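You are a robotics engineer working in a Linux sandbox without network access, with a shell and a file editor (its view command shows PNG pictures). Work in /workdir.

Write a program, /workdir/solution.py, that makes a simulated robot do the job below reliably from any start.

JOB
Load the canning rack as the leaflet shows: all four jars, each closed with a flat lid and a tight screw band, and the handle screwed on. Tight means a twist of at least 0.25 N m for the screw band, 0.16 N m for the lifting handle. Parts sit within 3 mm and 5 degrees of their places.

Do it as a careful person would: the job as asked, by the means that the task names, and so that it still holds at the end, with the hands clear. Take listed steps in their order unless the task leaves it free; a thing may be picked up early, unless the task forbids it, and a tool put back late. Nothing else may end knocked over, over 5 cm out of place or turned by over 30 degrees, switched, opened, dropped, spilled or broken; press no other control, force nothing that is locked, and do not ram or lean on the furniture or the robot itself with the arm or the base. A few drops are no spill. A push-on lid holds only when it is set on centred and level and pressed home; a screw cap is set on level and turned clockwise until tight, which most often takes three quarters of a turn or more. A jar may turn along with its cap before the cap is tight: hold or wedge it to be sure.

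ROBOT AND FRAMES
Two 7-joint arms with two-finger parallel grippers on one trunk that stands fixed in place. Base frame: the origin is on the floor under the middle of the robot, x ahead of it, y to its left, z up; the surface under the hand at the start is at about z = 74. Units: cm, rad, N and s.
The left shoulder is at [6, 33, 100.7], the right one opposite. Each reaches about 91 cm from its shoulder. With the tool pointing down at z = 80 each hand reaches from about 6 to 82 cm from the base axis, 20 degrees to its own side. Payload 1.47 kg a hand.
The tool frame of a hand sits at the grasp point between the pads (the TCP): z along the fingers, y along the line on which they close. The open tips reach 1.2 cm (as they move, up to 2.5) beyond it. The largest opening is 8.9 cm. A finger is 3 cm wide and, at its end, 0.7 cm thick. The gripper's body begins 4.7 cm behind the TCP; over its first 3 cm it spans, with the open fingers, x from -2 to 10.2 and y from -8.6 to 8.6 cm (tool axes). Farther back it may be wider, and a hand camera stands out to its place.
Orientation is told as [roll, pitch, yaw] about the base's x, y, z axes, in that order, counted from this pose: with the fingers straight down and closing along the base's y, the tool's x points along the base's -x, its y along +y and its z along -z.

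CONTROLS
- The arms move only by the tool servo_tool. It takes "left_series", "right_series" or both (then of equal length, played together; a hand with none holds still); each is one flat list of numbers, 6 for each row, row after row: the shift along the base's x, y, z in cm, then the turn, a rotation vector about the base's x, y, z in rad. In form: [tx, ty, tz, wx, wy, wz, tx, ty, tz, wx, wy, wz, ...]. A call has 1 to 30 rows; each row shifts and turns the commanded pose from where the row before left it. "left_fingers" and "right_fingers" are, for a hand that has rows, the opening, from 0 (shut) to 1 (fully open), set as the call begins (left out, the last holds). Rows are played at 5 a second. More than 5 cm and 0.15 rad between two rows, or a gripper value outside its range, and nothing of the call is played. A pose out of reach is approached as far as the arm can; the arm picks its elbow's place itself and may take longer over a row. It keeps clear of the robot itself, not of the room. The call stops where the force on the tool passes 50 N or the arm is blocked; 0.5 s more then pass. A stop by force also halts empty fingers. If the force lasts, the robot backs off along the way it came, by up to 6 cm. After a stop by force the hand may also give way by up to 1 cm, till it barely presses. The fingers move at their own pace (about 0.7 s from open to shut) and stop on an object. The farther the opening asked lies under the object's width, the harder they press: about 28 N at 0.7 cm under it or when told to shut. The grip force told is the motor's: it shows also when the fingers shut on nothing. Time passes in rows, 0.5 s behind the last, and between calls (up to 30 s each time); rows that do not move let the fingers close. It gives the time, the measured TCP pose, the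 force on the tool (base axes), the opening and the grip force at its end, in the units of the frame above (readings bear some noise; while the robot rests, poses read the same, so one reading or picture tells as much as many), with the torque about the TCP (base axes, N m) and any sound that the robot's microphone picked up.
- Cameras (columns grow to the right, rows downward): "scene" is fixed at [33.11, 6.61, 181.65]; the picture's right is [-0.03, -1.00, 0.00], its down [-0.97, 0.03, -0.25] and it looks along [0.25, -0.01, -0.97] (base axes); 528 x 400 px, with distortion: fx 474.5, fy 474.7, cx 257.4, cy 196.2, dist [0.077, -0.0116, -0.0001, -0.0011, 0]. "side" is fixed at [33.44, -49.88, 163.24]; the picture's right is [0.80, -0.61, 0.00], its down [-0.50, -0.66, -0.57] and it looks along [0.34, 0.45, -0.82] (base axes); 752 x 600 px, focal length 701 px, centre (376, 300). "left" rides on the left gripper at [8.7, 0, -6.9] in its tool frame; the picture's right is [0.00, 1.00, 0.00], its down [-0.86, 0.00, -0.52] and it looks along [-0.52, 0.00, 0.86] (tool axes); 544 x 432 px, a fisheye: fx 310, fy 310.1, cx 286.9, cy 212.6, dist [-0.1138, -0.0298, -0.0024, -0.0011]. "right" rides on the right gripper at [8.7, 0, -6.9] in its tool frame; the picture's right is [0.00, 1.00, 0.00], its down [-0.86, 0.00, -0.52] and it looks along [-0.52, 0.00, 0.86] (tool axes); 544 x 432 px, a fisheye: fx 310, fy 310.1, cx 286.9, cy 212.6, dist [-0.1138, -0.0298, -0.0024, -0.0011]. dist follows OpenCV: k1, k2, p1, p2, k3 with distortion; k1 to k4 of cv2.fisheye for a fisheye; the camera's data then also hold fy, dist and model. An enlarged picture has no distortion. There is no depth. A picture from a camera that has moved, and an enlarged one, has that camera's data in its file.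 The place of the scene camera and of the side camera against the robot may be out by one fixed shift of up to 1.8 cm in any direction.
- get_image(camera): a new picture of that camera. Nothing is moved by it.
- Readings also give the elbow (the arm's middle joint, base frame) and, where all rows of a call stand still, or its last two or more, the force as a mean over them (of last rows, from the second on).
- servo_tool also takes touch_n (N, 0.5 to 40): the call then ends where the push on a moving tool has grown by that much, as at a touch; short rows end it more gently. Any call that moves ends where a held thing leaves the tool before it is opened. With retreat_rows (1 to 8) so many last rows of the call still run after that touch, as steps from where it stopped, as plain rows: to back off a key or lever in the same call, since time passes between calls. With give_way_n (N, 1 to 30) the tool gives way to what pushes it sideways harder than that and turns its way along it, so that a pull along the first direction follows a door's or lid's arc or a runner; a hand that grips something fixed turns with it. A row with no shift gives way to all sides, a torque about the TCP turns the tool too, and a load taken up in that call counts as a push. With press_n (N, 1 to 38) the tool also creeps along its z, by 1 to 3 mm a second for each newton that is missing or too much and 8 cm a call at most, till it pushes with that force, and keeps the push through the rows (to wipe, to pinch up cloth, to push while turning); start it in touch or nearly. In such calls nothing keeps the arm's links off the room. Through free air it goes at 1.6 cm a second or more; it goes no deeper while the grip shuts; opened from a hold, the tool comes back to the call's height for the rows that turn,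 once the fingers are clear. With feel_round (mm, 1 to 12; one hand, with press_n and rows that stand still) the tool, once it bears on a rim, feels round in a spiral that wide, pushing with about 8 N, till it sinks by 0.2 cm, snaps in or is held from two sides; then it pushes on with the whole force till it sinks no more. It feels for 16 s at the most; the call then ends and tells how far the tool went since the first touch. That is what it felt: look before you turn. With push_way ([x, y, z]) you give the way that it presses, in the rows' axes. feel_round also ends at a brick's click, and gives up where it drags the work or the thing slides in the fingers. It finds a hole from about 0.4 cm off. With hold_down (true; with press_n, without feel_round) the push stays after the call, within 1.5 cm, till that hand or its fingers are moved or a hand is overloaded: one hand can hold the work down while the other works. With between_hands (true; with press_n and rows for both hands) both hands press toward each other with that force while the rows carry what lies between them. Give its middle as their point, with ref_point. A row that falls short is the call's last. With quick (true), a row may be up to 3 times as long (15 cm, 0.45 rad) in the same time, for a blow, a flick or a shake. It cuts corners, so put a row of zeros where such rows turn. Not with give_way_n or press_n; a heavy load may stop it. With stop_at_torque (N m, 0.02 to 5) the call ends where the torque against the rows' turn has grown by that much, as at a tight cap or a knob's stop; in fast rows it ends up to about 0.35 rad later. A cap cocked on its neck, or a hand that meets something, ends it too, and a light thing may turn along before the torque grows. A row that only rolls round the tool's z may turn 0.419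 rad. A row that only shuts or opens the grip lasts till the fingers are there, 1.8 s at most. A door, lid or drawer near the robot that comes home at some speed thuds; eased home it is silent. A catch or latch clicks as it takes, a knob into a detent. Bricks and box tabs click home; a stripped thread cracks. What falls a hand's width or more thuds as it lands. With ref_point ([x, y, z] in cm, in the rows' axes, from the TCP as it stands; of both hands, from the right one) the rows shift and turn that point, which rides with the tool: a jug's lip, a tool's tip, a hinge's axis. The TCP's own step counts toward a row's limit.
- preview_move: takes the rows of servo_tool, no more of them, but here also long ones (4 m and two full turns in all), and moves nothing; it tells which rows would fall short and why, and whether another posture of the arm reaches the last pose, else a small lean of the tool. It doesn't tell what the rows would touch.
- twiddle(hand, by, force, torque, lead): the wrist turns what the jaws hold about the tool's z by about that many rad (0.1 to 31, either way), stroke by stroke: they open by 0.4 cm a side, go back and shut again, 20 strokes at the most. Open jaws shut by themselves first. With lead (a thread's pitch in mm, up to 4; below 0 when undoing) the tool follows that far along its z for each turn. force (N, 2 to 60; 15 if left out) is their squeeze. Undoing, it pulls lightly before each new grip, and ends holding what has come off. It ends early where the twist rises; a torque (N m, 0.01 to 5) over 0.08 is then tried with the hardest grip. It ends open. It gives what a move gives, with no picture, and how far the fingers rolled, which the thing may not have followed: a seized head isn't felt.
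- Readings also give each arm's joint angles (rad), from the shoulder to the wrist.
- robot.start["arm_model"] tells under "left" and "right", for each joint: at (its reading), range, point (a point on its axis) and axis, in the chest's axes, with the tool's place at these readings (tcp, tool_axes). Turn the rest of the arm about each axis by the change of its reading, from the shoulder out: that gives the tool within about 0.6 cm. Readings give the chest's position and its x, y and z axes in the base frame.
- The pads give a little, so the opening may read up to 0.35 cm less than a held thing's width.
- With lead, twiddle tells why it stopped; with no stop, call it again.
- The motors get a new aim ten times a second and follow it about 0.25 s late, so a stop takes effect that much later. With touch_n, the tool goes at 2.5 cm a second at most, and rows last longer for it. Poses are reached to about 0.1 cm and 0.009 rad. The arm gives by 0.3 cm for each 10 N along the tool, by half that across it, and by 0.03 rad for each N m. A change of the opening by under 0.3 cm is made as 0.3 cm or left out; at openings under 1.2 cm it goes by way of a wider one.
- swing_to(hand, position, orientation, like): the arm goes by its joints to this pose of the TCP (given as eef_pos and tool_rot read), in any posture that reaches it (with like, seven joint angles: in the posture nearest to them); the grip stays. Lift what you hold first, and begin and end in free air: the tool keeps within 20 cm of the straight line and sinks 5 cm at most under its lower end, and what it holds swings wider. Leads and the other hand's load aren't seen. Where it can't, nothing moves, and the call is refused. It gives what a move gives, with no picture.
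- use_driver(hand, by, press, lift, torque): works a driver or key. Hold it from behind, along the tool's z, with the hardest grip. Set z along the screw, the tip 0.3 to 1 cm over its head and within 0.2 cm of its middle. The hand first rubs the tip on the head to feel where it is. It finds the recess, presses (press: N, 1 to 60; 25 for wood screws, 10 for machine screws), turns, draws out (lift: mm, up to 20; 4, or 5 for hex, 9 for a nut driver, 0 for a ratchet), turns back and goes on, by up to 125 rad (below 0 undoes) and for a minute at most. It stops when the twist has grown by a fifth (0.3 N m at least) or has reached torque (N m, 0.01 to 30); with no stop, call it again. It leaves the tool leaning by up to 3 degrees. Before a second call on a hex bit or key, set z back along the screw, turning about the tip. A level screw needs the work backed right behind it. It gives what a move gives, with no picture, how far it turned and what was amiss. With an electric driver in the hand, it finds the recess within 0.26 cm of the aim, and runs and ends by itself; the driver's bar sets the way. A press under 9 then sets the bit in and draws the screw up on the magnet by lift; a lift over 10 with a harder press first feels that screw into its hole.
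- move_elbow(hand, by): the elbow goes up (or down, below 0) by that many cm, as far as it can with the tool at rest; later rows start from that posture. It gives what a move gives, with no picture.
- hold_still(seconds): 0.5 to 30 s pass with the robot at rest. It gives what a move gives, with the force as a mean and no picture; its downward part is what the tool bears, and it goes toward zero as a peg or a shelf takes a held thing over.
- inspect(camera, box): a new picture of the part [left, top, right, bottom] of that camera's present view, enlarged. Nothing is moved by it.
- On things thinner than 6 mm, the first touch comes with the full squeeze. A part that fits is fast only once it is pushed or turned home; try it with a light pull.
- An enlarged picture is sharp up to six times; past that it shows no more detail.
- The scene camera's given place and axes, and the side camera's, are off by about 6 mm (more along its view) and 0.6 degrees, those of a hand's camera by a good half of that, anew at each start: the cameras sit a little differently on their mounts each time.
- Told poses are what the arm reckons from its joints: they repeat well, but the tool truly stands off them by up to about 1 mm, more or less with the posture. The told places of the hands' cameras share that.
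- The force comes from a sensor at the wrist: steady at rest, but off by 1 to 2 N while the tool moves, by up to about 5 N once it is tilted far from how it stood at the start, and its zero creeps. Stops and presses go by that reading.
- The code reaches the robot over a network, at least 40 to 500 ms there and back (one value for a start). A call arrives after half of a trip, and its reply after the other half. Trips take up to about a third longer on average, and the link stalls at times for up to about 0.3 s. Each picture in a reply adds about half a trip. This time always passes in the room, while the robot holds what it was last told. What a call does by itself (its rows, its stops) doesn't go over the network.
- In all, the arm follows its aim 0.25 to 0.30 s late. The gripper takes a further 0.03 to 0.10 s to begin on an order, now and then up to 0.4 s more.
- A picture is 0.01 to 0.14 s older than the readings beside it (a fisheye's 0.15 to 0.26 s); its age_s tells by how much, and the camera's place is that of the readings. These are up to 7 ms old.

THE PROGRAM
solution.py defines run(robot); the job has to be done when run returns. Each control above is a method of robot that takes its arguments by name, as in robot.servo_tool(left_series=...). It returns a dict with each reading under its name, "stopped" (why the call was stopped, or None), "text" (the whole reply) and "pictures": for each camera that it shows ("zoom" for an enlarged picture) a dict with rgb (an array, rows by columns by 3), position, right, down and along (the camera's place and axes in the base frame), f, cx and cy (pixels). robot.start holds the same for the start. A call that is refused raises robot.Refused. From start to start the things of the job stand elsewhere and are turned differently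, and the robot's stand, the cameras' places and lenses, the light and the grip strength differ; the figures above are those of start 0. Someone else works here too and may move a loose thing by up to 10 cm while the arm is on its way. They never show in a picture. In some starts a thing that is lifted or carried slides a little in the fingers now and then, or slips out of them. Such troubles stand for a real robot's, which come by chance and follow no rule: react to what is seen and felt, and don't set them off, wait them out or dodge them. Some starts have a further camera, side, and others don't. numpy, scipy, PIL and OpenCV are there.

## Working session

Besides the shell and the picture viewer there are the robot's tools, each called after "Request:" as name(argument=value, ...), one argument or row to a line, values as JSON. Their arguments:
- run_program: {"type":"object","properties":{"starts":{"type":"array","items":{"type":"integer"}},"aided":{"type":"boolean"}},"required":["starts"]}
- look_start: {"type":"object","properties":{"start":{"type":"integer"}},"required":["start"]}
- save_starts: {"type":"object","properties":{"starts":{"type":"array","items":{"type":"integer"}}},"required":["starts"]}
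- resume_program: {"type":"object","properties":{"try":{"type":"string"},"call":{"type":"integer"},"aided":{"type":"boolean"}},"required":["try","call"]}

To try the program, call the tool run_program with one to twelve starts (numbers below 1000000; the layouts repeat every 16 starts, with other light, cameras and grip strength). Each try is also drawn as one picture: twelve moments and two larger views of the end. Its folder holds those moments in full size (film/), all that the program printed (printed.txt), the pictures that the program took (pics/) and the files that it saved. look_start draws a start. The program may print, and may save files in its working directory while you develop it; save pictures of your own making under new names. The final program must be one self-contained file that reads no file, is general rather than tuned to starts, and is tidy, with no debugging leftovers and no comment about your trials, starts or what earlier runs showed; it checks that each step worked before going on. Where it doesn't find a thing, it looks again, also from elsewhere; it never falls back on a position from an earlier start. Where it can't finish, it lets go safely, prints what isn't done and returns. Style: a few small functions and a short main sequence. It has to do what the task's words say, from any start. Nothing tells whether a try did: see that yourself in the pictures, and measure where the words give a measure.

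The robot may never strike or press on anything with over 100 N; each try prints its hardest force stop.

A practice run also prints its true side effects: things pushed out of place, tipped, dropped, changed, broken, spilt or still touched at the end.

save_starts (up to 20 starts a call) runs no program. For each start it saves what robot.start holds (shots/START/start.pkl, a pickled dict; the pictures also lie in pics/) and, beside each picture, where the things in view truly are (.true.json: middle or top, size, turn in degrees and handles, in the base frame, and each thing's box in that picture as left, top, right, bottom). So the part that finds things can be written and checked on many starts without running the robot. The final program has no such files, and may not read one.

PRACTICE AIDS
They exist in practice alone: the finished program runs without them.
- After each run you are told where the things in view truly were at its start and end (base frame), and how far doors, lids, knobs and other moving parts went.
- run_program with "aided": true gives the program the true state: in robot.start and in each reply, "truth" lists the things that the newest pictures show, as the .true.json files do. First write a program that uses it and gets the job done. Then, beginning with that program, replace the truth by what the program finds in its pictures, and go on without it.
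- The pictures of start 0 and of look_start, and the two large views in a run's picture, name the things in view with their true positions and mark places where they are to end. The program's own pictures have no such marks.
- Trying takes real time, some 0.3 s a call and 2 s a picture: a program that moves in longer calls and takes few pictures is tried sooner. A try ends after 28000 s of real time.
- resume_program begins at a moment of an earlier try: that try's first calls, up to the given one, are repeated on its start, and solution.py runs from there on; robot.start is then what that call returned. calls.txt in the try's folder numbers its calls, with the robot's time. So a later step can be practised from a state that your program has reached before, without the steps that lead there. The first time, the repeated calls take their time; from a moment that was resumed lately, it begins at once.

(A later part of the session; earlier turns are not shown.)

```bash
cd /workdir && grep -n '^>>' runs/028_start12/trace.txt | tail -20; awk '/^>> .* stand_handle/{f=1} f' runs/028_start12/trace.txt | cut -c1-230 | head -70
```

```text
612:>> 388 install  BAND 1
636:>> 400 tighten  BAND 1
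828:>> 540 install  BAND 0
852:>> 552 tighten  BAND 0
1004:>> 662 install  HANDLE 0
1005:>> 662 stand_handle  
1013:>> 667 lift_handle  [ 61.41 -35.12  75.6 ] [ 66.33 -24.4   75.6 ]
1031:>> 679 lift_handle  [ 68.43 -37.53  75.6 ] [ 59.12 -30.28  75.6 ]
1048:>> 690 lift_handle  [ 68.76 -35.91  75.6 ] [ 57.65 -31.96  75.6 ]
1065:>> 701 lift_handle  [ 68.02 -36.51  75.6 ] [ 56.22 -36.5   75.6 ]
1082:>> 712 lift_handle  [ 68.46 -35.82  75.6 ] [ 57.6  -31.21  75.6 ]
1099:>> 723 lift_handle  [ 68.01 -37.67  75.6 ] [ 56.21 -37.89  75.6 ]
1116:>> 734 lift_handle  [ 69.19 -44.95  75.6 ] [ 57.84 -48.19  75.6 ]
1131:>> 746 lift_handle  [ 61.07 -43.8   75.6 ] [ 49.72 -47.04  75.6 ]
1148:>> 757 lift_handle  [ 67.1  -44.38  75.6 ] [ 55.32 -45.07  75.6 ]
1165:>> 768 lift_handle  [ 67.13 -48.16  75.6 ] [ 55.39 -49.32  75.6 ]
1182:>> 779 lift_handle  [ 68.41 -44.21  75.6 ] [ 58.06 -38.54  75.6 ]
1199:>> 790 lift_handle  [ 68.74 -40.14  75.6 ] [ 58.28 -34.67  75.6 ]
1216:>> 801 lift_handle  [ 67.63 -40.67  75.6 ] [ 56.07 -38.31  75.6 ]
1233:>> 812 lift_handle  [ 68.   -41.33  75.6 ] [ 56.66 -38.05  75.6 ]
>> 662 stand_handle  
      . 663 servo l [] [65.13  5.77 98.96] [0.   0.45 2.71] F [ 0.2 -1.8  0.1] T [0.25 0.03 0.07] 6.91 0.1 
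      . 664 swing l [] [ 42.09  47.98 105.96] [ 0.    0.45 -2.85] F [ 0.  -1.8 -0.4] T [ 0.24 -0.01  0.08] 6.91 0.0 
      pic 108 665 scene
  = 665 search  HANDLE  -> [[ 63.81 -29.81  75.6 ] [ 59.15 -34.33  74.  ]] 
      . 666 servo r ['right_fingers'] [ 59.05 -30.04  96.97] [ 0.    0.44 -3.09] F [-0.5  0.2 -0.8] T [-0.04 -0.11 -0.01] 8.87 0.0 
      pic 109 667 right
  = 667 find   HANDLE [ 63.81 -29.81  74.  ] -> None 
>> 667 lift_handle  [ 61.41 -35.12  75.6 ] [ 66.33 -24.4   75.6 ]
      . 668 swing r [] [ 59.93 -32.    96.06] [-0.   -0.45  1.14] F [-0.5  0.3 -1.1] T [ 0.   -0.08 -0.05] 8.87 0.1 
      . 669 servo r ['right_fingers'] [ 62.84 -31.98  87.91] [ 0.   -0.45  1.14] F [-0.5  0.2 -0.7] T [ 0.01 -0.06 -0.03] 2.95 0.1 
      . 670 servo r [] [ 62.81 -31.94  81.23] [ 0.   -0.45  1.14] F [-0.5  0.4 -0.8] T [-0.02 -0.06 -0.04] 2.95 0.2 
      . 671 servo r ['touch_n'] [ 62.8  -31.96  77.17] [-0.   -0.45  1.14] F [-0.6  0.2 -0.8] T [ 0.   -0.08 -0.03] 2.95 0.1 
      . 672 servo r ['right_fingers'] [ 62.85 -31.99  77.17] [ 0.   -0.46  1.14] F [-0.8  0.1 -0.5] T [ 0.01 -0.07 -0.04] 0.95 22.0 
  = 672 free_spot  [ 62.85 -31.99  77.17] right right -> [ 72. -38.  74.] 
      . 673 servo r [] [ 66.77 -34.63  87.09] [-0.   -0.45  2.71] F [-0.7  0.7 -1.7] T [-0.08 -0.03  0.01] 0.95 21.5 
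   !! 673 servo_tool right hand out of reach, approached as far as the arm can: row 17 (row 17: the arm is stretched; short by 1.8 cm and 0.105 rad)
      . 674 servo r [] [ 66.68 -34.58  86.81] [-0.04 -0.32  2.73] F [-0.5 -0.2 -2.1] T [ 0.03  0.   -0.02] 0.95 22.5 
      . 675 servo r ['touch_n'] [ 66.66 -34.55  82.82] [-0.05 -0.32  2.73] F [-0.6  0.1 -1.8] T [ 0.   -0.02 -0.02] 0.95 21.6 
      . 676 servo r ['right_fingers'] [ 66.67 -34.54  82.85] [-0.05 -0.32  2.73] F [-0.5  0.2 -0.7] T [-0.01 -0.02 -0.02] 5.44 0.0 
      . 677 servo r [] [ 59.68 -34.03  94.05] [0.   0.45 3.06] F [-0.4  0.1 -1. ] T [-0.03 -0.11  0.  ] 5.44 0.0 
  = 677 stand_up  right [ 66.33 -24.4   75.6 ] -> [ 72. -38.  74.] 
  = 677 lift_handle  [ 61.41 -35.12  75.6 ] [ 66.33 -24.4   75.6 ] -> [ 72. -38.  74.] 
      . 678 servo r ['right_fingers'] [ 67.24 -37.58  96.94] [0.   0.44 3.06] F [-0.5  0.1 -1.1] T [-0.03 -0.14  0.  ] 8.84 0.1 
      pic 110 679 right
  = 679 find   HANDLE [ 72. -38.  74.] -> None 
>> 679 lift_handle  [ 68.43 -37.53  75.6 ] [ 59.12 -30.28  75.6 ]
      . 680 swing r [] [ 62.78 -35.28  96.01] [-0.   -0.45  2.48] F [ 0.3 -0.1 -0.7] T [ 0.04  0.12 -0.01] 8.84 0.0 
      . 681 servo r ['right_fingers'] [ 65.62 -35.31  87.99] [ 0.   -0.45  2.48] F [-0.4 -0.1 -1.2] T [ 0.04  0.04 -0.01] 3.04 0.0 
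      . 682 servo r [] [ 65.67 -35.5   81.24] [ 0.   -0.45  2.48] F [-0.4  0.2 -1. ] T [ 0.01  0.02 -0.01] 3.04 0.1 
      . 683 servo r ['touch_n'] [ 65.68 -35.35  77.18] [ 0.   -0.45  2.48] F [-0.4  0.2 -0.8] T [ 0.    0.01 -0.01] 3.04 0.0 
      . 684 servo r ['right_fingers'] [ 65.68 -35.35  77.19] [ 0.   -0.45  2.48] F [-0.4  0.3 -0.7] T [ 0.   -0.01 -0.02] 0.95 21.8 
  = 684 free_spot  [ 65.68 -35.35  77.19] right right -> [ 72. -38.  74.] 
      . 685 servo r [] [ 66.26 -35.59  86.95] [ 0.   -0.45  2.85] F [-0.4  0.2 -2. ] T [-0.02  0.02  0.  ] 0.95 21.1 
   !! 685 servo_tool right hand out of reach, approached as far as the arm can: row 8 (row 8: the arm is stretched; short by 1.7 cm and 0.052 rad)
      . 686 servo r ['touch_n'] [ 66.22 -35.6   82.95] [ 0.   -0.45  2.85] F [-0.6  0.3 -1.8] T [-0.04 -0.02  0.01] 0.95 21.1 
      . 687 servo r ['right_fingers'] [ 66.23 -35.6   82.97] [ 0.   -0.45  2.85] F [-0.6  0.3 -1.1] T [-0.02  0.02  0.  ] 5.47 0.0 
      . 688 servo r [] [ 59.28 -35.03  94.14] [-0.01  0.45  3.07] F [-0.7  0.1 -1. ] T [-0.04 -0.14 -0.01] 5.47 0.0 
  = 688 stand_up  right [ 59.12 -30.28  75.6 ] -> [ 72. -38.  74.] 
  = 688 lift_handle  [ 68.43 -37.53  75.6 ] [ 59.12 -30.28  75.6 ] -> [ 72. -38.  74.] 
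      . 689 servo r ['right_fingers'] [ 67.19 -37.71  96.9 ] [0.   0.45 3.06] F [-0.3  0.3 -0.8] T [-0.06 -0.08 -0.01] 8.87 0.0 
      pic 111 690 right
  = 690 find   HANDLE [ 72. -38.  74.] -> None 
>> 690 lift_handle  [ 68.76 -35.91  75.6 ] [ 57.65 -31.96  75.6 ]
      . 691 swing r [] [ 62.55 -34.61  96.07] [ 0.   -0.45  2.8 ] F [-0.3  0.2 -0.8] T [-0.02  0.05  0.  ] 8.87 0.1 
      . 692 servo r ['right_fingers'] [ 65.49 -34.78  87.9 ] [ 0.   -0.46  2.8 ] F [-0.6  0.3 -1.2] T [-0.03  0.01 -0.01] 2.95 0.1 
      . 693 servo r [] [ 65.45 -34.78  81.19] [ 0.   -0.45  2.8 ] F [-0.5  0.2 -1.1] T [-0.02  0.02  0.  ] 2.95 0.1 
      . 694 servo r ['touch_n'] [ 65.54 -34.78  77.24] [ 0.   -0.45  2.8 ] F [-0.4  0.2 -1. ] T [-0.02  0.03  0.  ] 2.95 0.0 
      . 695 servo r ['right_fingers'] [ 65.51 -34.76  77.26] [ 0.   -0.45  2.8 ] F [-0.8  0.3 -0.5] T [ 0.    0.05 -0.02] 1.01 22.0 
  = 695 free_spot  [ 65.51 -34.76  77.26] right right -> [ 72. -38.  74.] 
      . 696 servo r [] [ 66.01 -35.01  86.93] [-0.01 -0.45  2.99] F [-0.5  0.1 -2.3] T [-0.01  0.02  0.  ] 1.01 21.6 
   !! 696 servo_tool right hand out of reach, approached as far as the arm can: row 7 (row 7: the arm is stretched; short by 1.9 cm and 0.017 rad)
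      . 697 servo r ['touch_n'] [ 65.97 -35.01  82.87] [-0.01 -0.45  2.98] F [-0.5  0.4 -1.9] T [-0.05  0.    0.01] 1.01 22.0 
      . 698 servo r ['right_fingers'] [ 66.   -35.03  83.01] [-0.01 -0.45  2.98] F [-0.3  0.3 -0.9] T [-0.03  0.04  0.01] 5.47 0.1 
      . 699 servo r [] [ 59.01 -34.61  94.04] [0.   0.45 3.07] F [-0.4  0.2 -1. ] T [-0.06 -0.11 -0.02] 5.47 0.1 
  = 699 stand_up  right [ 57.65 -31.96  75.6 ] -> [ 72. -38.  74.] 
  = 699 lift_handle  [ 68.76 -35.91  75.6 ] [ 57.65 -31.96  75.6 ] -> [ 72. -38.  74.] 
      . 700 servo r ['right_fingers'] [ 67.16 -37.61  96.93] [0.   0.45 3.07] F [-0.5  0.3 -1. ] T [-0.07 -0.11 -0.01] 8.87 0.1 
      pic 112 701 right
  = 701 find   HANDLE [ 72. -38.  74.] -> None 
>> 701 lift_handle  [ 68.02 -36.51  75.6 ] [ 56.22 -36.5   75.6 ]
      . 702 swing r [] [ 61.61 -36.34  96.06] [-0.   -0.45  3.14] F [-0.5  0.3 -1. ] T [-0.06  0.02  0.02] 8.87 0.0 
      . 703 servo r ['right_fingers'] [ 64.5  -36.46  87.86] [ 0.   -0.45  3.14] F [-0.4 -0.1 -1. ] T [ 0.    0.04 -0.01] 2.95 0.0 
      . 704 servo r [] [ 64.54 -36.52  81.23] [ 0.   -0.45  3.14] F [-0.5  0.3 -1.2] T [-0.06  0.03  0.02] 2.95 0.0 
      . 705 servo r ['touch_n'] [ 64.63 -36.54  77.24] [-0.   -0.45  3.14] F [-0.3  0.3 -1. ] T [-0.04  0.05  0.01] 2.95 0.0 
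      . 706 servo r ['right_fingers'] [ 64.63 -36.55  77.23] [-0.   -0.44  3.14] F [-0.5  0.2 -1. ] T [-0.04  0.    0.01] 0.95 22.2 
  = 706 free_spot  [ 64.63 -36.55  77.23] right right -> [ 72. -38.  74.] 
      . 707 servo r [] [ 65.72 -36.77  87.01] [-0.   -0.45  3.11] F [-0.5  0.2 -1.7] T [-0.03 -0.01  0.  ] 0.95 21.7 
   !! 707 servo_tool right hand out of reach, approached as far as the arm can: row 6 (row 6: the arm is stretched; short by 1.4 cm and 0.0 rad)
      . 708 servo r ['touch_n'] [ 65.67 -36.77  83.02] [-0.   -0.45  3.11] F [-0.2  0.  -1.9] T [-0.01  0.03 -0.01] 0.95 21.6 
```

```bash
cd /workdir && awk '/^>> .* stand_handle/{f=1} f' runs/028_start14/trace.txt | cut -c1-200 | head -36; echo; awk '/^>> .* stand_handle/{f=1} f' runs/028_start8/trace.txt | grep -E '^>>|!!|  =' | cut -c1-200 | head -40
```

```text
>> 364 stand_handle  
      . 365 servo l [] [62.06 11.66 99.  ] [0.   0.45 2.78] F [1.2 0.4 0.1] T [-0.06  0.19 -0.05] 6.88 0.1 
      . 366 swing l [] [ 41.91  48.06 105.99] [-0.    0.45 -2.85] F [ 0.6  1.2 -0.2] T [-0.15  0.09 -0.03] 6.88 0.1 
      pic 70 367 scene
  = 367 search  HANDLE  -> [[ 65.1  -17.88  75.6 ] [ 56.57 -18.5   74.  ]] 
      . 368 servo r ['right_fingers'] [ 60.42 -18.97  97.04] [ 0.    0.45 -2.89] F [ 0.  -0.3  0.2] T [0.07 0.01 0.  ] 8.88 0.1 
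      pic 71 369 right
  = 369 find   HANDLE [ 65.1  -17.88  74.  ] -> None 
>> 369 lift_handle  [ 59.61 -18.72  75.6 ] [ 71.18 -16.38  75.6 ]
      . 370 swing r [] [ 60.12 -18.75  95.97] [ 0.   -0.45  0.2 ] F [-0.1 -0.6  0.1] T [ 0.12 -0.01  0.02] 8.88 0.0 
      . 371 servo r ['right_fingers'] [ 63.   -18.09  87.98] [ 0.   -0.45  0.2 ] F [-0.5 -0.1  0.1] T [ 0.05 -0.05 -0.01] 2.97 0.0 
      . 372 servo r [] [ 62.98 -17.97  81.24] [ 0.   -0.45  0.2 ] F [-0.2 -0.5  0.1] T [ 0.1  -0.02  0.01] 2.97 0.1 
      . 373 servo r ['touch_n'] [ 63.05 -18.14  77.2 ] [ 0.   -0.45  0.19] F [-0.1 -0.5  0.4] T [0.1  0.01 0.02] 2.97 0.1 
      . 374 servo r ['right_fingers'] [ 63.04 -18.13  77.21] [ 0.   -0.45  0.19] F [-0.5 -0.4  0.2] T [ 0.12 -0.02  0.01] 0.99 28.1 
  = 374 free_spot  [ 63.04 -18.13  77.21] right left -> [56. 20. 74.] 
      . 375 servo r [] [59.86 -1.59 86.95] [-0.   -0.45 -1.93] F [ 0.9 -0.3 -1.1] T [ 0.03  0.12 -0.06] 0.99 27.4 
   !! 375 servo_tool right hand out of reach, approached as far as the arm can: row 24 (row 24: the arm is stretched; short by 1.0 cm and 0.017 rad)
      . 376 servo r [] [59.66 -1.37 86.92] [-0.   -0.45 -1.94] F [ 0.5 -0.6 -0.9] T [ 0.08  0.06 -0.04] 0.99 28.2 
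   !! 376 servo_tool right hand out of reach, approached as far as the arm can: row 1 (row 1: the arm is stretched; short by 2.8 cm and 0.052 rad)
      . 377 servo r ['touch_n'] [59.71 -1.33 85.02] [-0.   -0.45 -1.94] F [-0.1 -1.2  1.2] T [ 0.12  0.06 -0.03] 0.99 28.4 stopped in row 12 (right hand): the force on the tool change
      . 378 servo r ['right_fingers'] [59.7  -1.35 84.98] [-0.01 -0.45 -1.93] F [ 0.4 -0.6  0.2] T [ 0.08  0.06 -0.04] 5.52 0.1 
      . 379 servo r [] [54.92 -6.48 94.09] [ 0.    0.45 -2.33] F [-0.8 -0.3 -0.6] T [ 0.1  -0.12 -0.03] 5.52 0.1 
  = 379 stand_up  right [ 71.18 -16.38  75.6 ] -> [56. 20. 74.] 
  = 379 lift_handle  [ 59.61 -18.72  75.6 ] [ 71.18 -16.38  75.6 ] -> [56. 20. 74.] 
      . 380 servo r [] [49.59 -9.27 98.97] [ 0.    0.46 -2.33] F [-0.9  0.  -0.5] T [ 0.07 -0.13 -0.05] 5.52 0.0 
      . 381 swing r [] [ 41.95 -48.08 106.08] [-0.    0.45  2.84] F [ 0.1 -0.6  0.5] T [0.1  0.05 0.01] 5.52 0.2 
      . 382 servo l ['left_fingers'] [51.45 21.1  97.01] [0.   0.45 2.89] F [1.5 1.2 0.4] T [-0.15  0.25 -0.08] 8.88 0.1 
      pic 72 383 left
  = 383 find   HANDLE [56. 20. 74.] -> None 
      . 384 swing l [] [ 41.94  48.08 105.98] [ 0.01  0.46 -2.84] F [ 0.5  1.5 -0.1] T [-0.18  0.08 -0.05] 8.88 0.0 
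      pic 73 385 side
      . 386 servo r ['right_fingers'] [ 58.2  -19.87 109.98] [ 0.    0.55 -3.14] F [-0.2 -0.4  0.5] T [0.08 0.01 0.01] 8.88 0.0 
      pic 74 387 right
      . 388 swing r [] [ 41.95 -48.01 105.96] [0.   0.45 2.85] F [ 0.2 -0.5  0.2] T [0.1  0.04 0.02] 8.88 0.0 
      . 389 servo l ['left_fingers'] [ 58.26  19.84 110.05] [-0.01  0.55  3.14] F [0.8 1.6 0.3] T [-0.2   0.15 -0.11] 8.88 0.1 
      pic 75 390 left

>> 456 stand_handle  
  = 459 search  HANDLE  -> [[ 67.59 -27.21  75.6 ] [ 63.46 -29.88  74.  ]] 
  = 461 find   HANDLE [ 67.59 -27.21  74.  ] -> None 
>> 461 lift_handle  [ 66.74 -32.85  75.6 ] [ 69.44 -21.36  75.6 ]
  = 466 free_spot  [ 67.56 -29.52  77.22] right right -> [ 76. -38.  74.] 
   !! 467 servo_tool right hand out of reach, approached as far as the arm can: row 14 (row 14: the arm is stretched; short by 2.4 cm and 0.105 rad)
  = 470 stand_up  right [ 69.44 -21.36  75.6 ] -> [ 76. -38.  74.] 
  = 470 lift_handle  [ 66.74 -32.85  75.6 ] [ 69.44 -21.36  75.6 ] -> [ 76. -38.  74.] 
  = 472 find   HANDLE [ 76. -38.  74.] -> None 
>> 472 lift_handle  [ 71.11 -30.52  75.6 ] [ 64.17 -20.98  75.6 ]
  = 477 free_spot  [ 69.09 -27.71  77.27] right right -> [ 76. -38.  74.] 
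   !! 478 servo_tool right hand out of reach, approached as far as the arm can: row 7 (row 7: the arm is stretched; short by 0.1 cm and 0.122 rad)
  = 481 stand_up  right [ 64.17 -20.98  75.6 ] -> [ 76. -38.  74.] 
  = 481 lift_handle  [ 71.11 -30.52  75.6 ] [ 64.17 -20.98  75.6 ] -> [ 76. -38.  74.] 
  = 483 find   HANDLE [ 76. -38.  74.] -> None 
>> 483 lift_handle  [ 70.07 -31.21  75.6 ] [ 59.51 -25.96  75.6 ]
  = 488 free_spot  [ 66.93 -29.68  77.14] right right -> [ 76. -38.  74.] 
   !! 489 servo_tool right hand out of reach, approached as far as the arm can: row 6 (row 6: the arm is stretched; short by 0.2 cm and 0.087 rad)
  = 492 stand_up  right [ 59.51 -25.96  75.6 ] -> [ 76. -38.  74.] 
  = 492 lift_handle  [ 70.07 -31.21  75.6 ] [ 59.51 -25.96  75.6 ] -> [ 76. -38.  74.] 
  = 494 find   HANDLE [ 76. -38.  74.] -> None 
  = 496 search  HANDLE  -> [[ 65.16 -24.21  75.6 ] [54.22 -4.35 75.6 ] [ 95.81 -16.18  75.6 ] [ 49.86 -23.32  75.6 ]] 
  = 498 find   HANDLE [ 65.16 -24.21  74.  ] -> None 
>> 498 lift_handle  [ 70.71 -26.84  75.6 ] [ 61.12 -19.97  75.6 ]
  = 503 free_spot  [ 67.9  -24.8   77.21] right right -> [ 76. -38.  74.] 
   !! 504 servo_tool right hand out of reach, approached as far as the arm can: row 5 (row 5: the arm is stretched; short by 0.1 cm and 0.07 rad)
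  = 507 stand_up  right [ 61.12 -19.97  75.6 ] -> [ 76. -38.  74.] 
  = 507 lift_handle  [ 70.71 -26.84  75.6 ] [ 61.12 -19.97  75.6 ] -> [ 76. -38.  74.] 
  = 509 find   HANDLE [ 76. -38.  74.] -> None 
  = 511 search  HANDLE  -> [[ 67.3  -19.43  75.6 ] [ 69.22 -22.71  74.  ]] 
  = 513 find   HANDLE [ 67.3  -19.43  74.  ] -> None 
>> 513 lift_handle  [ 71.67 -23.46  75.6 ] [ 63.13 -15.31  75.6 ]
  = 518 free_spot  [ 69.21 -21.12  77.28] right right -> [ 76. -38.  74.] 
   !! 519 servo_tool right hand out of reach, approached as far as the arm can: row 5 (row 5: the arm is stretched; short by 0.1 cm and 0.105 rad)
  = 522 stand_up  right [ 63.13 -15.31  75.6 ] -> [ 76. -38.  74.] 
  = 522 lift_handle  [ 71.67 -23.46  75.6 ] [ 63.13 -15.31  75.6 ] -> [ 76. -38.  74.] 
  = 524 find   HANDLE [ 76. -38.  74.] -> None 
>> 524 lift_handle  [ 68.3  -27.24  75.6 ] [ 57.63 -22.2   75.6 ]
  = 529 free_spot  [ 65.19 -25.79  77.17] right right -> [ 58. -40.  74.] 
  = 533 stand_up  right [ 57.63 -22.2   75.6 ] -> [ 58. -40.  74.] 
```

```bash
cd /workdir && awk '/^>> .* install  HANDLE/{f=1} f' runs/028_start3/trace.txt | cut -c1-230 | head -90
```

```text
>> 368 install  HANDLE 0
>> 368 stand_handle  
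      . 369 servo l [] [53.17 13.44 99.01] [0.   0.45 2.75] F [0.  1.6 0.1] T [-0.22  0.   -0.09] 6.92 0.0 
      . 370 swing l [] [ 41.99  47.97 106.03] [ 0.    0.45 -2.84] F [ 0.7  1.9 -0.1] T [-0.26  0.09 -0.09] 6.92 0.0 
      pic 70 371 scene
  = 371 search  HANDLE  -> [[ 58.3 -38.9  75.6] [ 59.92 -36.26  74.  ]] 
      . 372 servo r ['right_fingers'] [ 53.39 -38.49  97.02] [-0.01  0.45  3.02] F [-0.3 -0.1  0. ] T [ 0.03 -0.06  0.02] 8.88 0.0 
      pic 71 373 right
  = 373 find   HANDLE [ 58.3 -38.9  74. ] -> None 
>> 373 lift_handle  [ 64.69 -38.65  75.6 ] [ 52.9  -39.11  75.6 ]
      . 374 swing r [] [ 58.24 -38.49  95.97] [ 0.   -0.45 -3.1 ] F [-0.4 -0.2  0.1] T [ 0.03 -0.04 -0.02] 8.88 0.0 
      . 375 servo r ['right_fingers'] [ 61.21 -38.78  87.97] [ 0.   -0.45 -3.11] F [-0.4 -0.1  0.2] T [ 0.01 -0.06  0.  ] 3.04 0.1 
      . 376 servo r [] [ 61.22 -38.8   81.23] [-0.01 -0.46 -3.1 ] F [-0.3 -0.2  0.2] T [ 0.04 -0.03 -0.02] 3.04 0.0 
      . 377 servo r ['touch_n'] [ 61.24 -38.79  77.19] [ 0.   -0.45 -3.1 ] F [-0.3 -0.3  0.1] T [ 0.05 -0.04 -0.02] 3.04 0.1 
      . 378 servo r ['right_fingers'] [ 61.25 -38.81  77.21] [ 0.   -0.45 -3.11] F [-0.2 -0.5  0.8] T [ 0.06 -0.07 -0.03] 0.99 27.5 
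  = 378 free_spot  [ 61.25 -38.81  77.21] right left -> [ 60. -16.  74.] 
      . 379 servo r [] [ 58.51 -16.41  84.86] [ 0.01  1.15 -2.83] F [-0.2  0.  -1.3] T [ 0.01 -0.05  0.  ] 0.99 27.9 
      . 380 servo r ['touch_n'] [ 58.5  -16.49  82.5 ] [ 0.01  1.15 -2.83] F [-0.3 -0.3  0.8] T [ 0.05 -0.05  0.02] 0.99 28.2 stopped in row 14 (right hand): the force on the tool change
      . 381 servo r ['right_fingers'] [ 58.5  -16.49  82.49] [ 0.01  1.15 -2.83] F [ 0.1  0.  -0.1] T [ 0.03 -0.04  0.  ] 5.52 0.1 
      . 382 servo r [] [ 51.85 -18.56  94.06] [ 0.01  0.45 -2.83] F [-0.2 -0.2 -0.2] T [ 0.02 -0.05  0.01] 5.52 0.0 
  = 382 stand_up  right [ 52.9  -39.11  75.6 ] -> [ 60. -16.  74.] 
  = 382 lift_handle  [ 64.69 -38.65  75.6 ] [ 52.9  -39.11  75.6 ] -> [ 60. -16.  74.] 
      . 383 servo r ['right_fingers'] [ 55.4  -17.48  96.96] [-0.01  0.45 -2.84] F [-0.1 -0.1 -0.3] T [ 0.02 -0.05  0.01] 8.88 0.0 
      pic 72 384 right
  = 384 find   HANDLE [ 60. -16.  74.] -> [ 60.01 -16.12  74.  ] err [ 0.01 -0.02 -0.05]
  = 384 stand_handle   -> [ 60.01 -16.12  74.  ] 
      . 385 servo r ['right_fingers'] [ 55.37 -17.56  93.  ] [ 0.01  0.45 -2.83] F [-0.1 -0.2  0. ] T [ 0.03 -0.03  0.02] 4.81 0.0 
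      pic 73 386 right
  = 386 find   HANDLE [ 60.01 -16.12  74.  ] -> [ 60.   -16.12  74.  ] err [-0.   -0.02 -0.05]
      . 387 servo r [] [ 59.93 -16.2   90.89] [-0.    0.45 -2.85] F [-0.2 -0.4  0.2] T [ 0.06 -0.02  0.03] 4.81 0.2 
      . 388 servo r ['touch_n'] [ 59.77 -16.07  87.34] [-0.    0.46 -2.84] F [-0.1 -0.3 -0.2] T [ 0.05 -0.03  0.02] 4.81 0.0 
      . 389 servo r ['right_fingers'] [ 59.79 -16.08  87.37] [-0.    0.46 -2.84] F [ 0.  -0.5 -0.1] T [ 0.08 -0.03  0.03] 2.97 28.3 
  = 389 grip  right HANDLE [ 60.   -16.12  74.  ] 0.303 0.450 -> True 
  = 389 pick  right HANDLE [ 60.01 -16.12  74.  ] 0.450 -> [-5.76  0.   12.07] 
      . 390 servo r [] [67.76  4.84 90.78] [-0.    0.45 -2.59] F [-0.1  0.  -1.2] T [ 0.02 -0.04  0.  ] 2.97 28.5 
      pic 74 391 right
  = 391 find_rack   0.200 -> True err [ 0.  -0.1] 0.4
  = 391 held_place  HANDLE [67.8   4.89 77.41] -> [67.89  4.74 77.41] err [-0.01 -0.16 -0.04]
      . 392 servo r [] [67.67  5.16 90.9 ] [ 0.01  0.45 -2.59] F [-0.3 -0.4 -1.4] T [ 0.08 -0.06  0.02] 2.97 27.9 
      . 393 servo r ['touch_n'] [67.73  5.09 88.67] [ 0.01  0.45 -2.59] F [-0.2 -2.  -1.7] T [ 0.09 -0.06  0.01] 2.97 28.3 stopped in row 13 (right hand): the force on the tool change
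  = 393 seat  right HANDLE 0 [-5.76  0.17 12.07] 0.450 -> True 
      . 394 servo r ['right_fingers'] [67.71  5.12 91.65] [ 0.01  0.45 -2.59] F [ 0.  -0.2 -0.4] T [ 0.06 -0.04  0.02] 4.23 0.0 
      . 395 servo r ['right_fingers'] [63.74  2.61 93.15] [-0.    0.45 -2.6 ] F [ 0.  -0.3  0. ] T [ 0.05 -0.02  0.03] 4.76 0.1 
      pic 75 396 right
  = 396 find_rack   -> True err [-0.02  0.01] -0.4
  = 396 find   HANDLE [67.88  5.11 75.35] -> [67.87  5.07 75.35] err [-0.03 -0.03  0.  ]
  = 396 place  right HANDLE 0 [-5.76  0.17 12.07] 0.450 -> True 
  = 396 install  HANDLE 0 -> None 
>> 396 tighten  HANDLE 0
      . 397 servo r [] [58.57 -0.53 98.96] [-0.    0.45 -2.59] F [-0.3  0.  -0.3] T [ 0.01 -0.08 -0.02] 4.76 0.1 
      . 398 swing r [] [ 41.98 -48.   106.07] [-0.    0.45  2.84] F [ 0.  -0.3 -0.4] T [ 0.03 -0.03  0.01] 4.76 0.0 
      . 399 servo l ['left_fingers'] [65.22  1.12 92.94] [ 0.    0.45 -2.16] F [ 1.5  1.9 -0.5] T [-0.23  0.18  0.02] 4.81 0.0 
      pic 76 400 left
  = 400 find_rack   -> True err [ 0.02 -0.  ] -0.7
  = 400 find   HANDLE [67.92  5.1  75.35] -> [67.93  5.08 75.35] err [ 0.03 -0.02 -0.  ]
      . 401 servo l [] [67.85  5.03 91.71] [ 0.    0.46 -2.17] F [ 1.7  2.  -0.3] T [-0.26  0.22  0.03] 4.81 0.0 
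      . 402 servo l ['touch_n'] [67.83  4.91 88.01] [-0.01  0.45 -2.17] F [ 1.6  1.7 -0.1] T [-0.23  0.21  0.04] 4.81 0.0 
      . 403 servo l ['left_fingers'] [67.79  4.91 88.04] [-0.01  0.45 -2.17] F [-0.1  3.   0.5] T [-0.22  0.26  0.05] 2.88 28.2 
  = 403 grip  left HANDLE [67.93  5.08 74.8 ] 0.976 -> True 
      . 404 servo l ['press_n', 'give_way_n', 'stop_at_torque'] [67.8   5.34 87.99] [-0.01  0.46  2.09] F [-0.3  1.5  0.1] T [-0.15 -0.03  0.  ] 2.88 28.1 stopped in row 17 (left hand): the torque grew by the amount
      . 405 servo l ['left_fingers'] [67.81  5.3  90.98] [-0.01  0.46  2.09] F [-0.7  1.  -0.4] T [-0.15 -0.1   0.  ] 4.28 0.0 
      . 406 servo l ['left_fingers'] [67.91  5.15 95.04] [0.   0.45 2.81] F [ 0.2  1.9 -0.1] T [-0.26  0.01 -0.12] 4.81 0.1 
      . 407 servo l [] [67.91  5.16 95.04] [0.   0.45 2.81] F [ 0.2  1.8 -0.2] T [-0.24  0.01 -0.11] 4.81 0.1 
      . 408 servo l ['left_fingers'] [63.13  5.95 92.92] [0.   0.45 2.97] F [0.3 1.7 0. ] T [-0.24  0.03 -0.1 ] 4.81 0.0 
      pic 77 409 left
  = 409 find_rack   -> True err [ 0.06 -0.11] 0.3
  = 409 find   HANDLE [67.96  4.99 75.35] -> [67.93  4.99 75.35] err [ 0.03 -0.11  0.1 ]
      . 410 servo l [] [67.78  4.97 91.69] [0.   0.45 2.97] F [0.2 1.8 0. ] T [-0.25  0.04 -0.1 ] 4.81 0.1 
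      . 411 servo l ['touch_n'] [67.79  5.04 88.08] [0.   0.45 2.97] F [0.3 1.7 0.2] T [-0.23  0.06 -0.09] 4.81 0.1 
      . 412 servo l ['left_fingers'] [67.8   5.12 88.15] [-0.    0.45  2.97] F [0.6 3.3 0.4] T [-0.18  0.02 -0.09] 2.97 28.0 
  = 412 grip  left HANDLE [67.93  4.99 74.8 ] -0.174 -> True 
      . 413 servo l ['press_n', 'ref_point'] [67.81  5.12 88.15] [0.   0.45 2.97] F [-2.9  5.6 10. ] T [-0.09  0.23 -0.07] 2.97 27.8 
      . 414 servo l ['press_n'] [67.81  5.12 88.15] [0.   0.45 2.9 ] F [-3.4  5.   9.7] T [-0.14  0.23 -0.06] 2.97 27.8 
      . 415 servo l ['press_n'] [67.81  5.13 88.15] [0.   0.45 2.83] F [-2.9  4.6  8.4] T [-0.16  0.21 -0.06] 2.97 27.9 
      . 416 servo l ['press_n'] [67.81  5.14 88.15] [0.   0.45 2.76] F [-3.4  5.4  9.4] T [-0.12  0.22 -0.05] 2.97 27.8 
      . 417 servo l ['press_n'] [67.8   5.15 88.15] [-0.    0.46  2.69] F [-1.2  4.7  9.6] T [-0.16  0.19 -0.06] 2.97 27.7 
      . 418 servo l ['press_n'] [67.81  5.16 88.14] [-0.    0.45  2.62] F [-1.6  4.3  7.7] T [-0.16  0.08 -0.02] 2.97 27.6 
      . 419 servo l ['press_n'] [67.82  5.16 88.14] [-0.    0.46  2.55] F [-3.5  6.   9.6] T [-0.12  0.09 -0.02] 2.97 28.1 
      . 420 servo l ['press_n'] [67.84  5.17 88.14] [-0.    0.45  2.48] F [-3.9  5.1  7.9] T [-0.03 -0.12 -0.03] 2.97 28.0 
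      . 421 servo l ['press_n'] [67.86  5.17 88.11] [-0.    0.45  2.41] F [-4.1  5.1  9.4] T [ 0.   -0.07  0.  ] 2.97 27.7 
      . 422 servo l ['press_n', 'ref_point'] [67.86  5.17 88.11] [-0.    0.45  2.41] F [-2.6  3.9  5.2] T [-0.06 -0.16 -0.01] 2.97 27.8 
      . 423 servo l ['left_fingers'] [67.84  5.06 90.79] [-0.    0.45  2.4 ] F [-0.6  1.4  0.1] T [-0.19 -0.07 -0.04] 4.23 0.1 
  = 423 twist  left HANDLE 0 0.270 0.000 -> 0.110 
      . 424 servo l ['left_fingers'] [65.16  1.04 92.98] [ 0.    0.45 -2.17] F [ 1.3  1.9 -0.4] T [-0.25  0.17  0.01] 4.76 0.2 
      pic 78 425 left
  = 425 find_rack   -> True err [ 0.1  -0.05] 0.3
  = 425 find   HANDLE [68.    5.05 75.35] -> [68.    5.03 75.35] err [ 0.1  -0.07  0.1 ]
      . 426 servo l [] [67.95  4.93 91.71] [ 0.    0.46 -2.17] F [ 1.2  1.6 -0.5] T [-0.21  0.15  0.01] 4.76 0.1 
      . 427 servo l ['touch_n'] [68.01  4.98 88.02] [-0.    0.45 -2.17] F [ 1.4  1.7 -0.2] T [-0.23  0.18  0.02] 4.76 0.0 
      . 428 servo l ['left_fingers'] [67.97  5.   88.06] [-0.01  0.45 -2.17] F [-0.9  2.9  1.7] T [-0.16  0.24  0.02] 2.88 27.5 
```

```bash
cd /workdir && for s in 2 7 9 11 13 15 19 23; do echo "== $s"; awk '/^>> .* tighten  HANDLE/{f=1} f' runs/028_start$s/trace.txt | grep -E 'press_n|twist' | sed -E "s/\['press_n'[^]]*\]//; s/^ +//" | cut -c1-150 | tail -9; done
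```

```text
== 2
. 461 servo l  [72.5   1.52 88.09] [-0.01  0.44  1.5 ] F [ 3.1 -0.2  8.4] T [0.24 0.04 0.06] 3.0 23.2 
. 468 servo l  [72.59  1.54 87.99] [-0.02  0.45  1.5 ] F [5.2 0.3 8.7] T [0.24 0.09 0.05] 2.88 23.1 
. 475 servo l  [72.71  1.33 88.07] [-0.01  0.45  1.5 ] F [ 3.9 -1.5  8.7] T [0.24 0.01 0.06] 2.95 23.0 
. 482 servo l  [72.9   1.34 88.11] [-0.02  0.46  1.5 ] F [4.  0.6 8.8] T [ 0.14 -0.01  0.05] 2.93 22.9 
. 489 servo l  [72.82  0.9  87.99] [0.   0.46 2.85] F [-1.1 -2.7 -0.2] T [ 0.08 -0.08 -0.07] 2.93 22.9 stopped in row 12 (left hand): the torque grew 
. 498 servo l  [72.94  0.75 88.19] [-0.    0.45  2.95] F [-5.1  5.5  9.1] T [0.17 0.13 0.  ] 2.93 22.8 
. 499 servo l  [72.96  0.76 88.17] [0.   0.46 2.89] F [-5.9  5.2  8.5] T [ 0.11 -0.04  0.28] 2.88 22.9 
. 500 servo l  [72.95  0.76 88.17] [0.   0.46 2.89] F [-2.   3.5  4.9] T [ 0.1  -0.11  0.23] 2.88 23.5 
= 501 twist  left HANDLE 0 0.270 0.000 -> 0.280 
== 7
. 440 servo l  [70.53  4.62 88.03] [-0.01  0.44  1.33] F [ 0.3 -0.2  8.6] T [-0.08  0.    0.02] 2.96 27.9 
. 447 servo l  [70.51  4.73 87.94] [-0.01  0.43  1.33] F [ 3.1 -0.4  8.6] T [-0.11  0.07  0.05] 2.88 28.2 
. 454 servo l  [70.52  4.59 88.07] [0.   0.45 1.33] F [-0.2 -1.2  8.8] T [-0.11  0.04  0.02] 2.96 28.1 
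. 461 servo l  [70.52  4.55 87.95] [-0.    0.44  1.33] F [ 0.  -3.1  9.3] T [-0.06  0.03  0.03] 2.96 28.0 
. 468 servo l  [70.41  4.81 88.06] [-0.01  0.44  1.48] F [ 0.   0.  -0.9] T [-0.03 -0.07 -0.22] 2.88 27.9 stopped in row 22 (left hand): the torque gr
. 477 servo l  [70.4   4.78 88.14] [0.   0.46 2.98] F [-3.1  0.9  8.9] T [-0.03  0.11  0.03] 2.91 27.9 
. 478 servo l  [70.4   4.79 88.14] [0.   0.46 2.92] F [-2.6 -0.1  8.9] T [0.06 0.17 0.25] 2.91 27.5 
. 479 servo l  [70.39  4.79 88.14] [0.   0.46 2.92] F [-0.5 -1.2  5.3] T [0.02 0.06 0.23] 2.91 27.7 
= 480 twist  left HANDLE 0 0.270 0.000 -> 0.280 
== 9
. 440 servo r  [69.66 -3.36 87.92] [-0.01  0.45  2.18] F [2.8 1.4 9.5] T [-0.1   0.11  0.01] 2.96 28.0 
. 447 servo r  [69.75 -3.32 87.95] [0.   0.45 2.18] F [3.3 1.8 8.5] T [ 0.06  0.06 -0.01] 2.96 27.4 
. 454 servo r  [69.84 -3.3  87.99] [-0.    0.45  2.18] F [1.9 1.5 9. ] T [0.03 0.   0.  ] 2.89 28.1 
. 461 servo r  [69.87 -3.3  87.97] [-0.    0.45  2.18] F [2.9 1.1 7.7] T [-0.06  0.05 -0.01] 2.96 27.7 
. 468 servo r  [69.91 -3.25 87.94] [-0.01  0.45  2.19] F [ 0.8  0.8 -0.3] T [-0.08 -0.08 -0.24] 2.96 28.0 stopped in row 22 (right hand): the torque g
. 477 servo r  [69.93 -3.34 88.04] [ 0.    0.45 -2.45] F [-6.5 -1.5  9. ] T [-0.04 -0.04 -0.01] 2.96 27.7 
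. 478 servo r  [69.98 -3.29 88.  ] [ 0.    0.46 -2.52] F [-5.5 -1.2  8.9] T [-0.05 -0.14  0.29] 2.96 28.3 
. 479 servo r  [69.98 -3.29 88.  ] [ 0.    0.46 -2.52] F [-4.1 -0.5  5.6] T [-0.02 -0.2   0.25] 2.96 28.1 
= 480 twist  right HANDLE 0 0.270 0.000 -> 0.300 
== 11
. 444 servo r  [73.02 -9.79 88.03] [-0.01  0.44  2.07] F [4.3 1.3 8.3] T [0.13 0.17 0.03] 2.97 27.5 
. 451 servo r  [73.17 -9.76 88.01] [-0.01  0.45  2.08] F [3.8 0.9 8.9] T [0.09 0.22 0.03] 2.88 28.4 
. 458 servo r  [73.11 -9.61 87.9 ] [-0.01  0.45  2.08] F [ 2.3  0.2 -0.3] T [ 0.03  0.12 -0.21] 2.88 28.0 stopped in row 22 (right hand): the torque g
. 467 servo r  [73.15 -9.83 88.  ] [-0.    0.45 -2.56] F [-4.6 -2.7  9.2] T [ 0.07  0.24 -0.03] 2.93 28.6 
. 468 servo r  [73.19 -9.8  88.  ] [ 0.    0.46 -2.62] F [-1.8 -2.   8.6] T [0.06 0.05 0.25] 2.88 28.3 
. 469 servo r  [73.21 -9.79 88.  ] [ 0.    0.46 -2.69] F [-2.6 -2.5  9.5] T [0.01 0.11 0.27] 2.88 28.0 
. 470 servo r  [73.22 -9.77 87.99] [ 0.    0.46 -2.76] F [-2.6 -2.9  9.2] T [0.03 0.07 0.33] 2.88 27.7 
. 471 servo r  [73.22 -9.77 87.99] [ 0.    0.46 -2.76] F [-0.6 -2.3  5.6] T [ 0.08 -0.01  0.32] 2.88 28.2 
= 472 twist  right HANDLE 0 0.270 0.000 -> 0.270 
== 13
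. 439 servo r  [ 73.96 -11.58  87.96] [-0.01  0.44  2.05] F [3.7 1.9 9.6] T [0.15 0.25 0.01] 2.96 28.0 
. 446 servo r  [ 74.03 -11.6   87.85] [-0.01  0.46  2.05] F [1.9 0.8 9.3] T [0.24 0.19 0.01] 2.96 27.9 
. 453 servo r  [ 74.03 -11.55  87.89] [-0.01  0.45  2.05] F [3.1 1.7 8.9] T [ 0.28  0.33 -0.01] 2.92 27.6 
. 460 servo r  [ 74.01 -11.47  87.9 ] [-0.01  0.45  2.18] F [1.6 0.3 1.1] T [ 0.1   0.23 -0.19] 2.89 27.4 stopped in row 22 (right hand): the torque g
. 469 servo r  [ 74.02 -11.73  88.12] [-0.    0.45 -2.58] F [-4.  -0.6  9.5] T [0.01 0.37 0.13] 2.92 28.2 
. 470 servo r  [ 74.   -11.73  88.12] [ 0.    0.46 -2.65] F [-1.9  0.4  8.4] T [-0.04  0.28  0.29] 2.92 27.9 
. 471 servo r  [ 74.01 -11.71  88.11] [ 0.    0.46 -2.72] F [-5.5  0.   9.2] T [0.04 0.2  0.32] 2.92 28.3 
. 472 servo r  [ 74.02 -11.71  88.12] [ 0.    0.45 -2.72] F [-2.9 -0.1  5.6] T [0.05 0.13 0.33] 2.92 28.0 
= 473 twist  right HANDLE 0 0.270 0.000 -> 0.280 
== 15
. 508 servo l  [72.4   8.58 88.01] [-0.    0.43  1.39] F [4.2 0.7 9. ] T [0.03 0.12 0.02] 2.88 27.5 
. 515 servo l  [72.38  8.57 88.02] [-0.    0.44  1.4 ] F [1.1 1.3 8.7] T [-0.03  0.02  0.16] 2.92 27.9 
. 522 servo l  [72.34  8.46 88.1 ] [ 0.    0.45 -2.1 ] F [-0.5 -0.9  0.5] T [ 0.01  0.09 -0.21] 2.96 28.1 stopped in row 4 (left hand): the torque gre
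. 531 servo l  [72.14  8.48 88.11] [0.   0.46 3.04] F [-4.   2.5  8.9] T [0.05 0.27 0.02] 2.96 28.3 
. 532 servo l  [72.22  8.48 88.09] [0.01 0.46 2.98] F [-4.2  2.2  9.5] T [-0.02  0.09  0.15] 2.92 28.2 
. 533 servo l  [72.26  8.49 88.08] [0.01 0.46 2.92] F [-1.8  1.1  9.3] T [0.07 0.09 0.29] 2.88 28.1 
. 534 servo l  [72.27  8.49 88.08] [0.01 0.46 2.85] F [-2.2  1.2  9.6] T [0.03 0.06 0.33] 2.88 28.1 
. 535 servo l  [72.27  8.49 88.08] [0.01 0.46 2.85] F [0.2 0.4 4.9] T [ 0.01 -0.05  0.24] 2.88 28.0 
= 536 twist  left HANDLE 0 0.270 0.000 -> 0.310 
== 19
. 481 servo l  [68.79  5.23 87.94] [-0.    0.45  1.33] F [1.1 1.5 9.4] T [0.06 0.13 0.02] 2.95 27.8 
. 488 servo l  [68.8   5.22 88.03] [0.   0.43 1.33] F [0.5 0.3 9.1] T [0.1  0.05 0.06] 2.95 28.0 
. 495 servo l  [68.81  5.33 87.99] [-0.    0.43  1.33] F [2.9 0.1 9.1] T [0.03 0.02 0.06] 2.88 27.9 
. 502 servo l  [68.83  5.28 88.01] [-0.    0.45  1.33] F [0.6 1.6 9.9] T [0.1  0.   0.04] 2.95 27.6 
. 509 servo l  [68.83  5.31 88.05] [-0.    0.45  1.44] F [0.9 0.4 0. ] T [ 0.03  0.03 -0.19] 2.95 27.9 stopped in row 22 (left hand): the torque grew 
. 518 servo l  [68.91  5.2  88.23] [-0.    0.45  2.98] F [-2.3 -0.4  9.2] T [0.12 0.14 0.07] 2.99 28.3 
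. 519 servo l  [68.91  5.19 88.22] [-0.    0.45  2.92] F [-4.1  1.3  8.9] T [-0.03  0.    0.31] 2.99 28.0 
. 520 servo l  [68.91  5.19 88.22] [-0.    0.45  2.91] F [-2.1  0.1  5.2] T [-0.05 -0.06  0.26] 2.99 27.8 
= 521 twist  left HANDLE 0 0.270 0.000 -> 0.290 
== 23
. 537 servo l  [72.22  3.97 87.92] [-0.01  0.45  1.53] F [2.1 1.4 8.2] T [-0.15 -0.01  0.08] 2.96 27.1 
. 544 servo l  [72.23  3.99 88.04] [-0.01  0.45  1.53] F [2.8 0.6 8.4] T [-0.14  0.07  0.1 ] 2.96 26.5 
. 551 servo l  [72.3   3.95 87.99] [-0.01  0.45  1.52] F [2.2 0.8 8.7] T [ 0.02 -0.12  0.08] 2.96 26.4 
. 558 servo l  [72.13  3.72 88.07] [0.   0.47 2.92] F [-1.  -2.6  1.6] T [ 0.02 -0.04 -0.06] 2.96 26.4 stopped in row 12 (left hand): the torque grew 
. 567 servo l  [72.15  3.69 88.15] [-0.    0.45  2.98] F [-4.7  0.9  9.2] T [0.28 0.18 0.11] 3.0 26.4 
. 568 servo l  [72.14  3.7  88.14] [-0.    0.46  2.92] F [-3.5  0.5  8.2] T [0.24 0.05 0.35] 3.0 26.5 
. 569 servo l  [72.15  3.71 88.13] [0.   0.46 2.85] F [-3.9 -0.3  9.5] T [0.21 0.03 0.38] 2.96 26.7 
. 570 servo l  [72.15  3.72 88.14] [0.   0.46 2.84] F [-1.6 -1.6  4.7] T [ 0.17 -0.09  0.36] 2.96 26.9 
= 571 twist  left HANDLE 0 0.270 0.000 -> 0.290 
```

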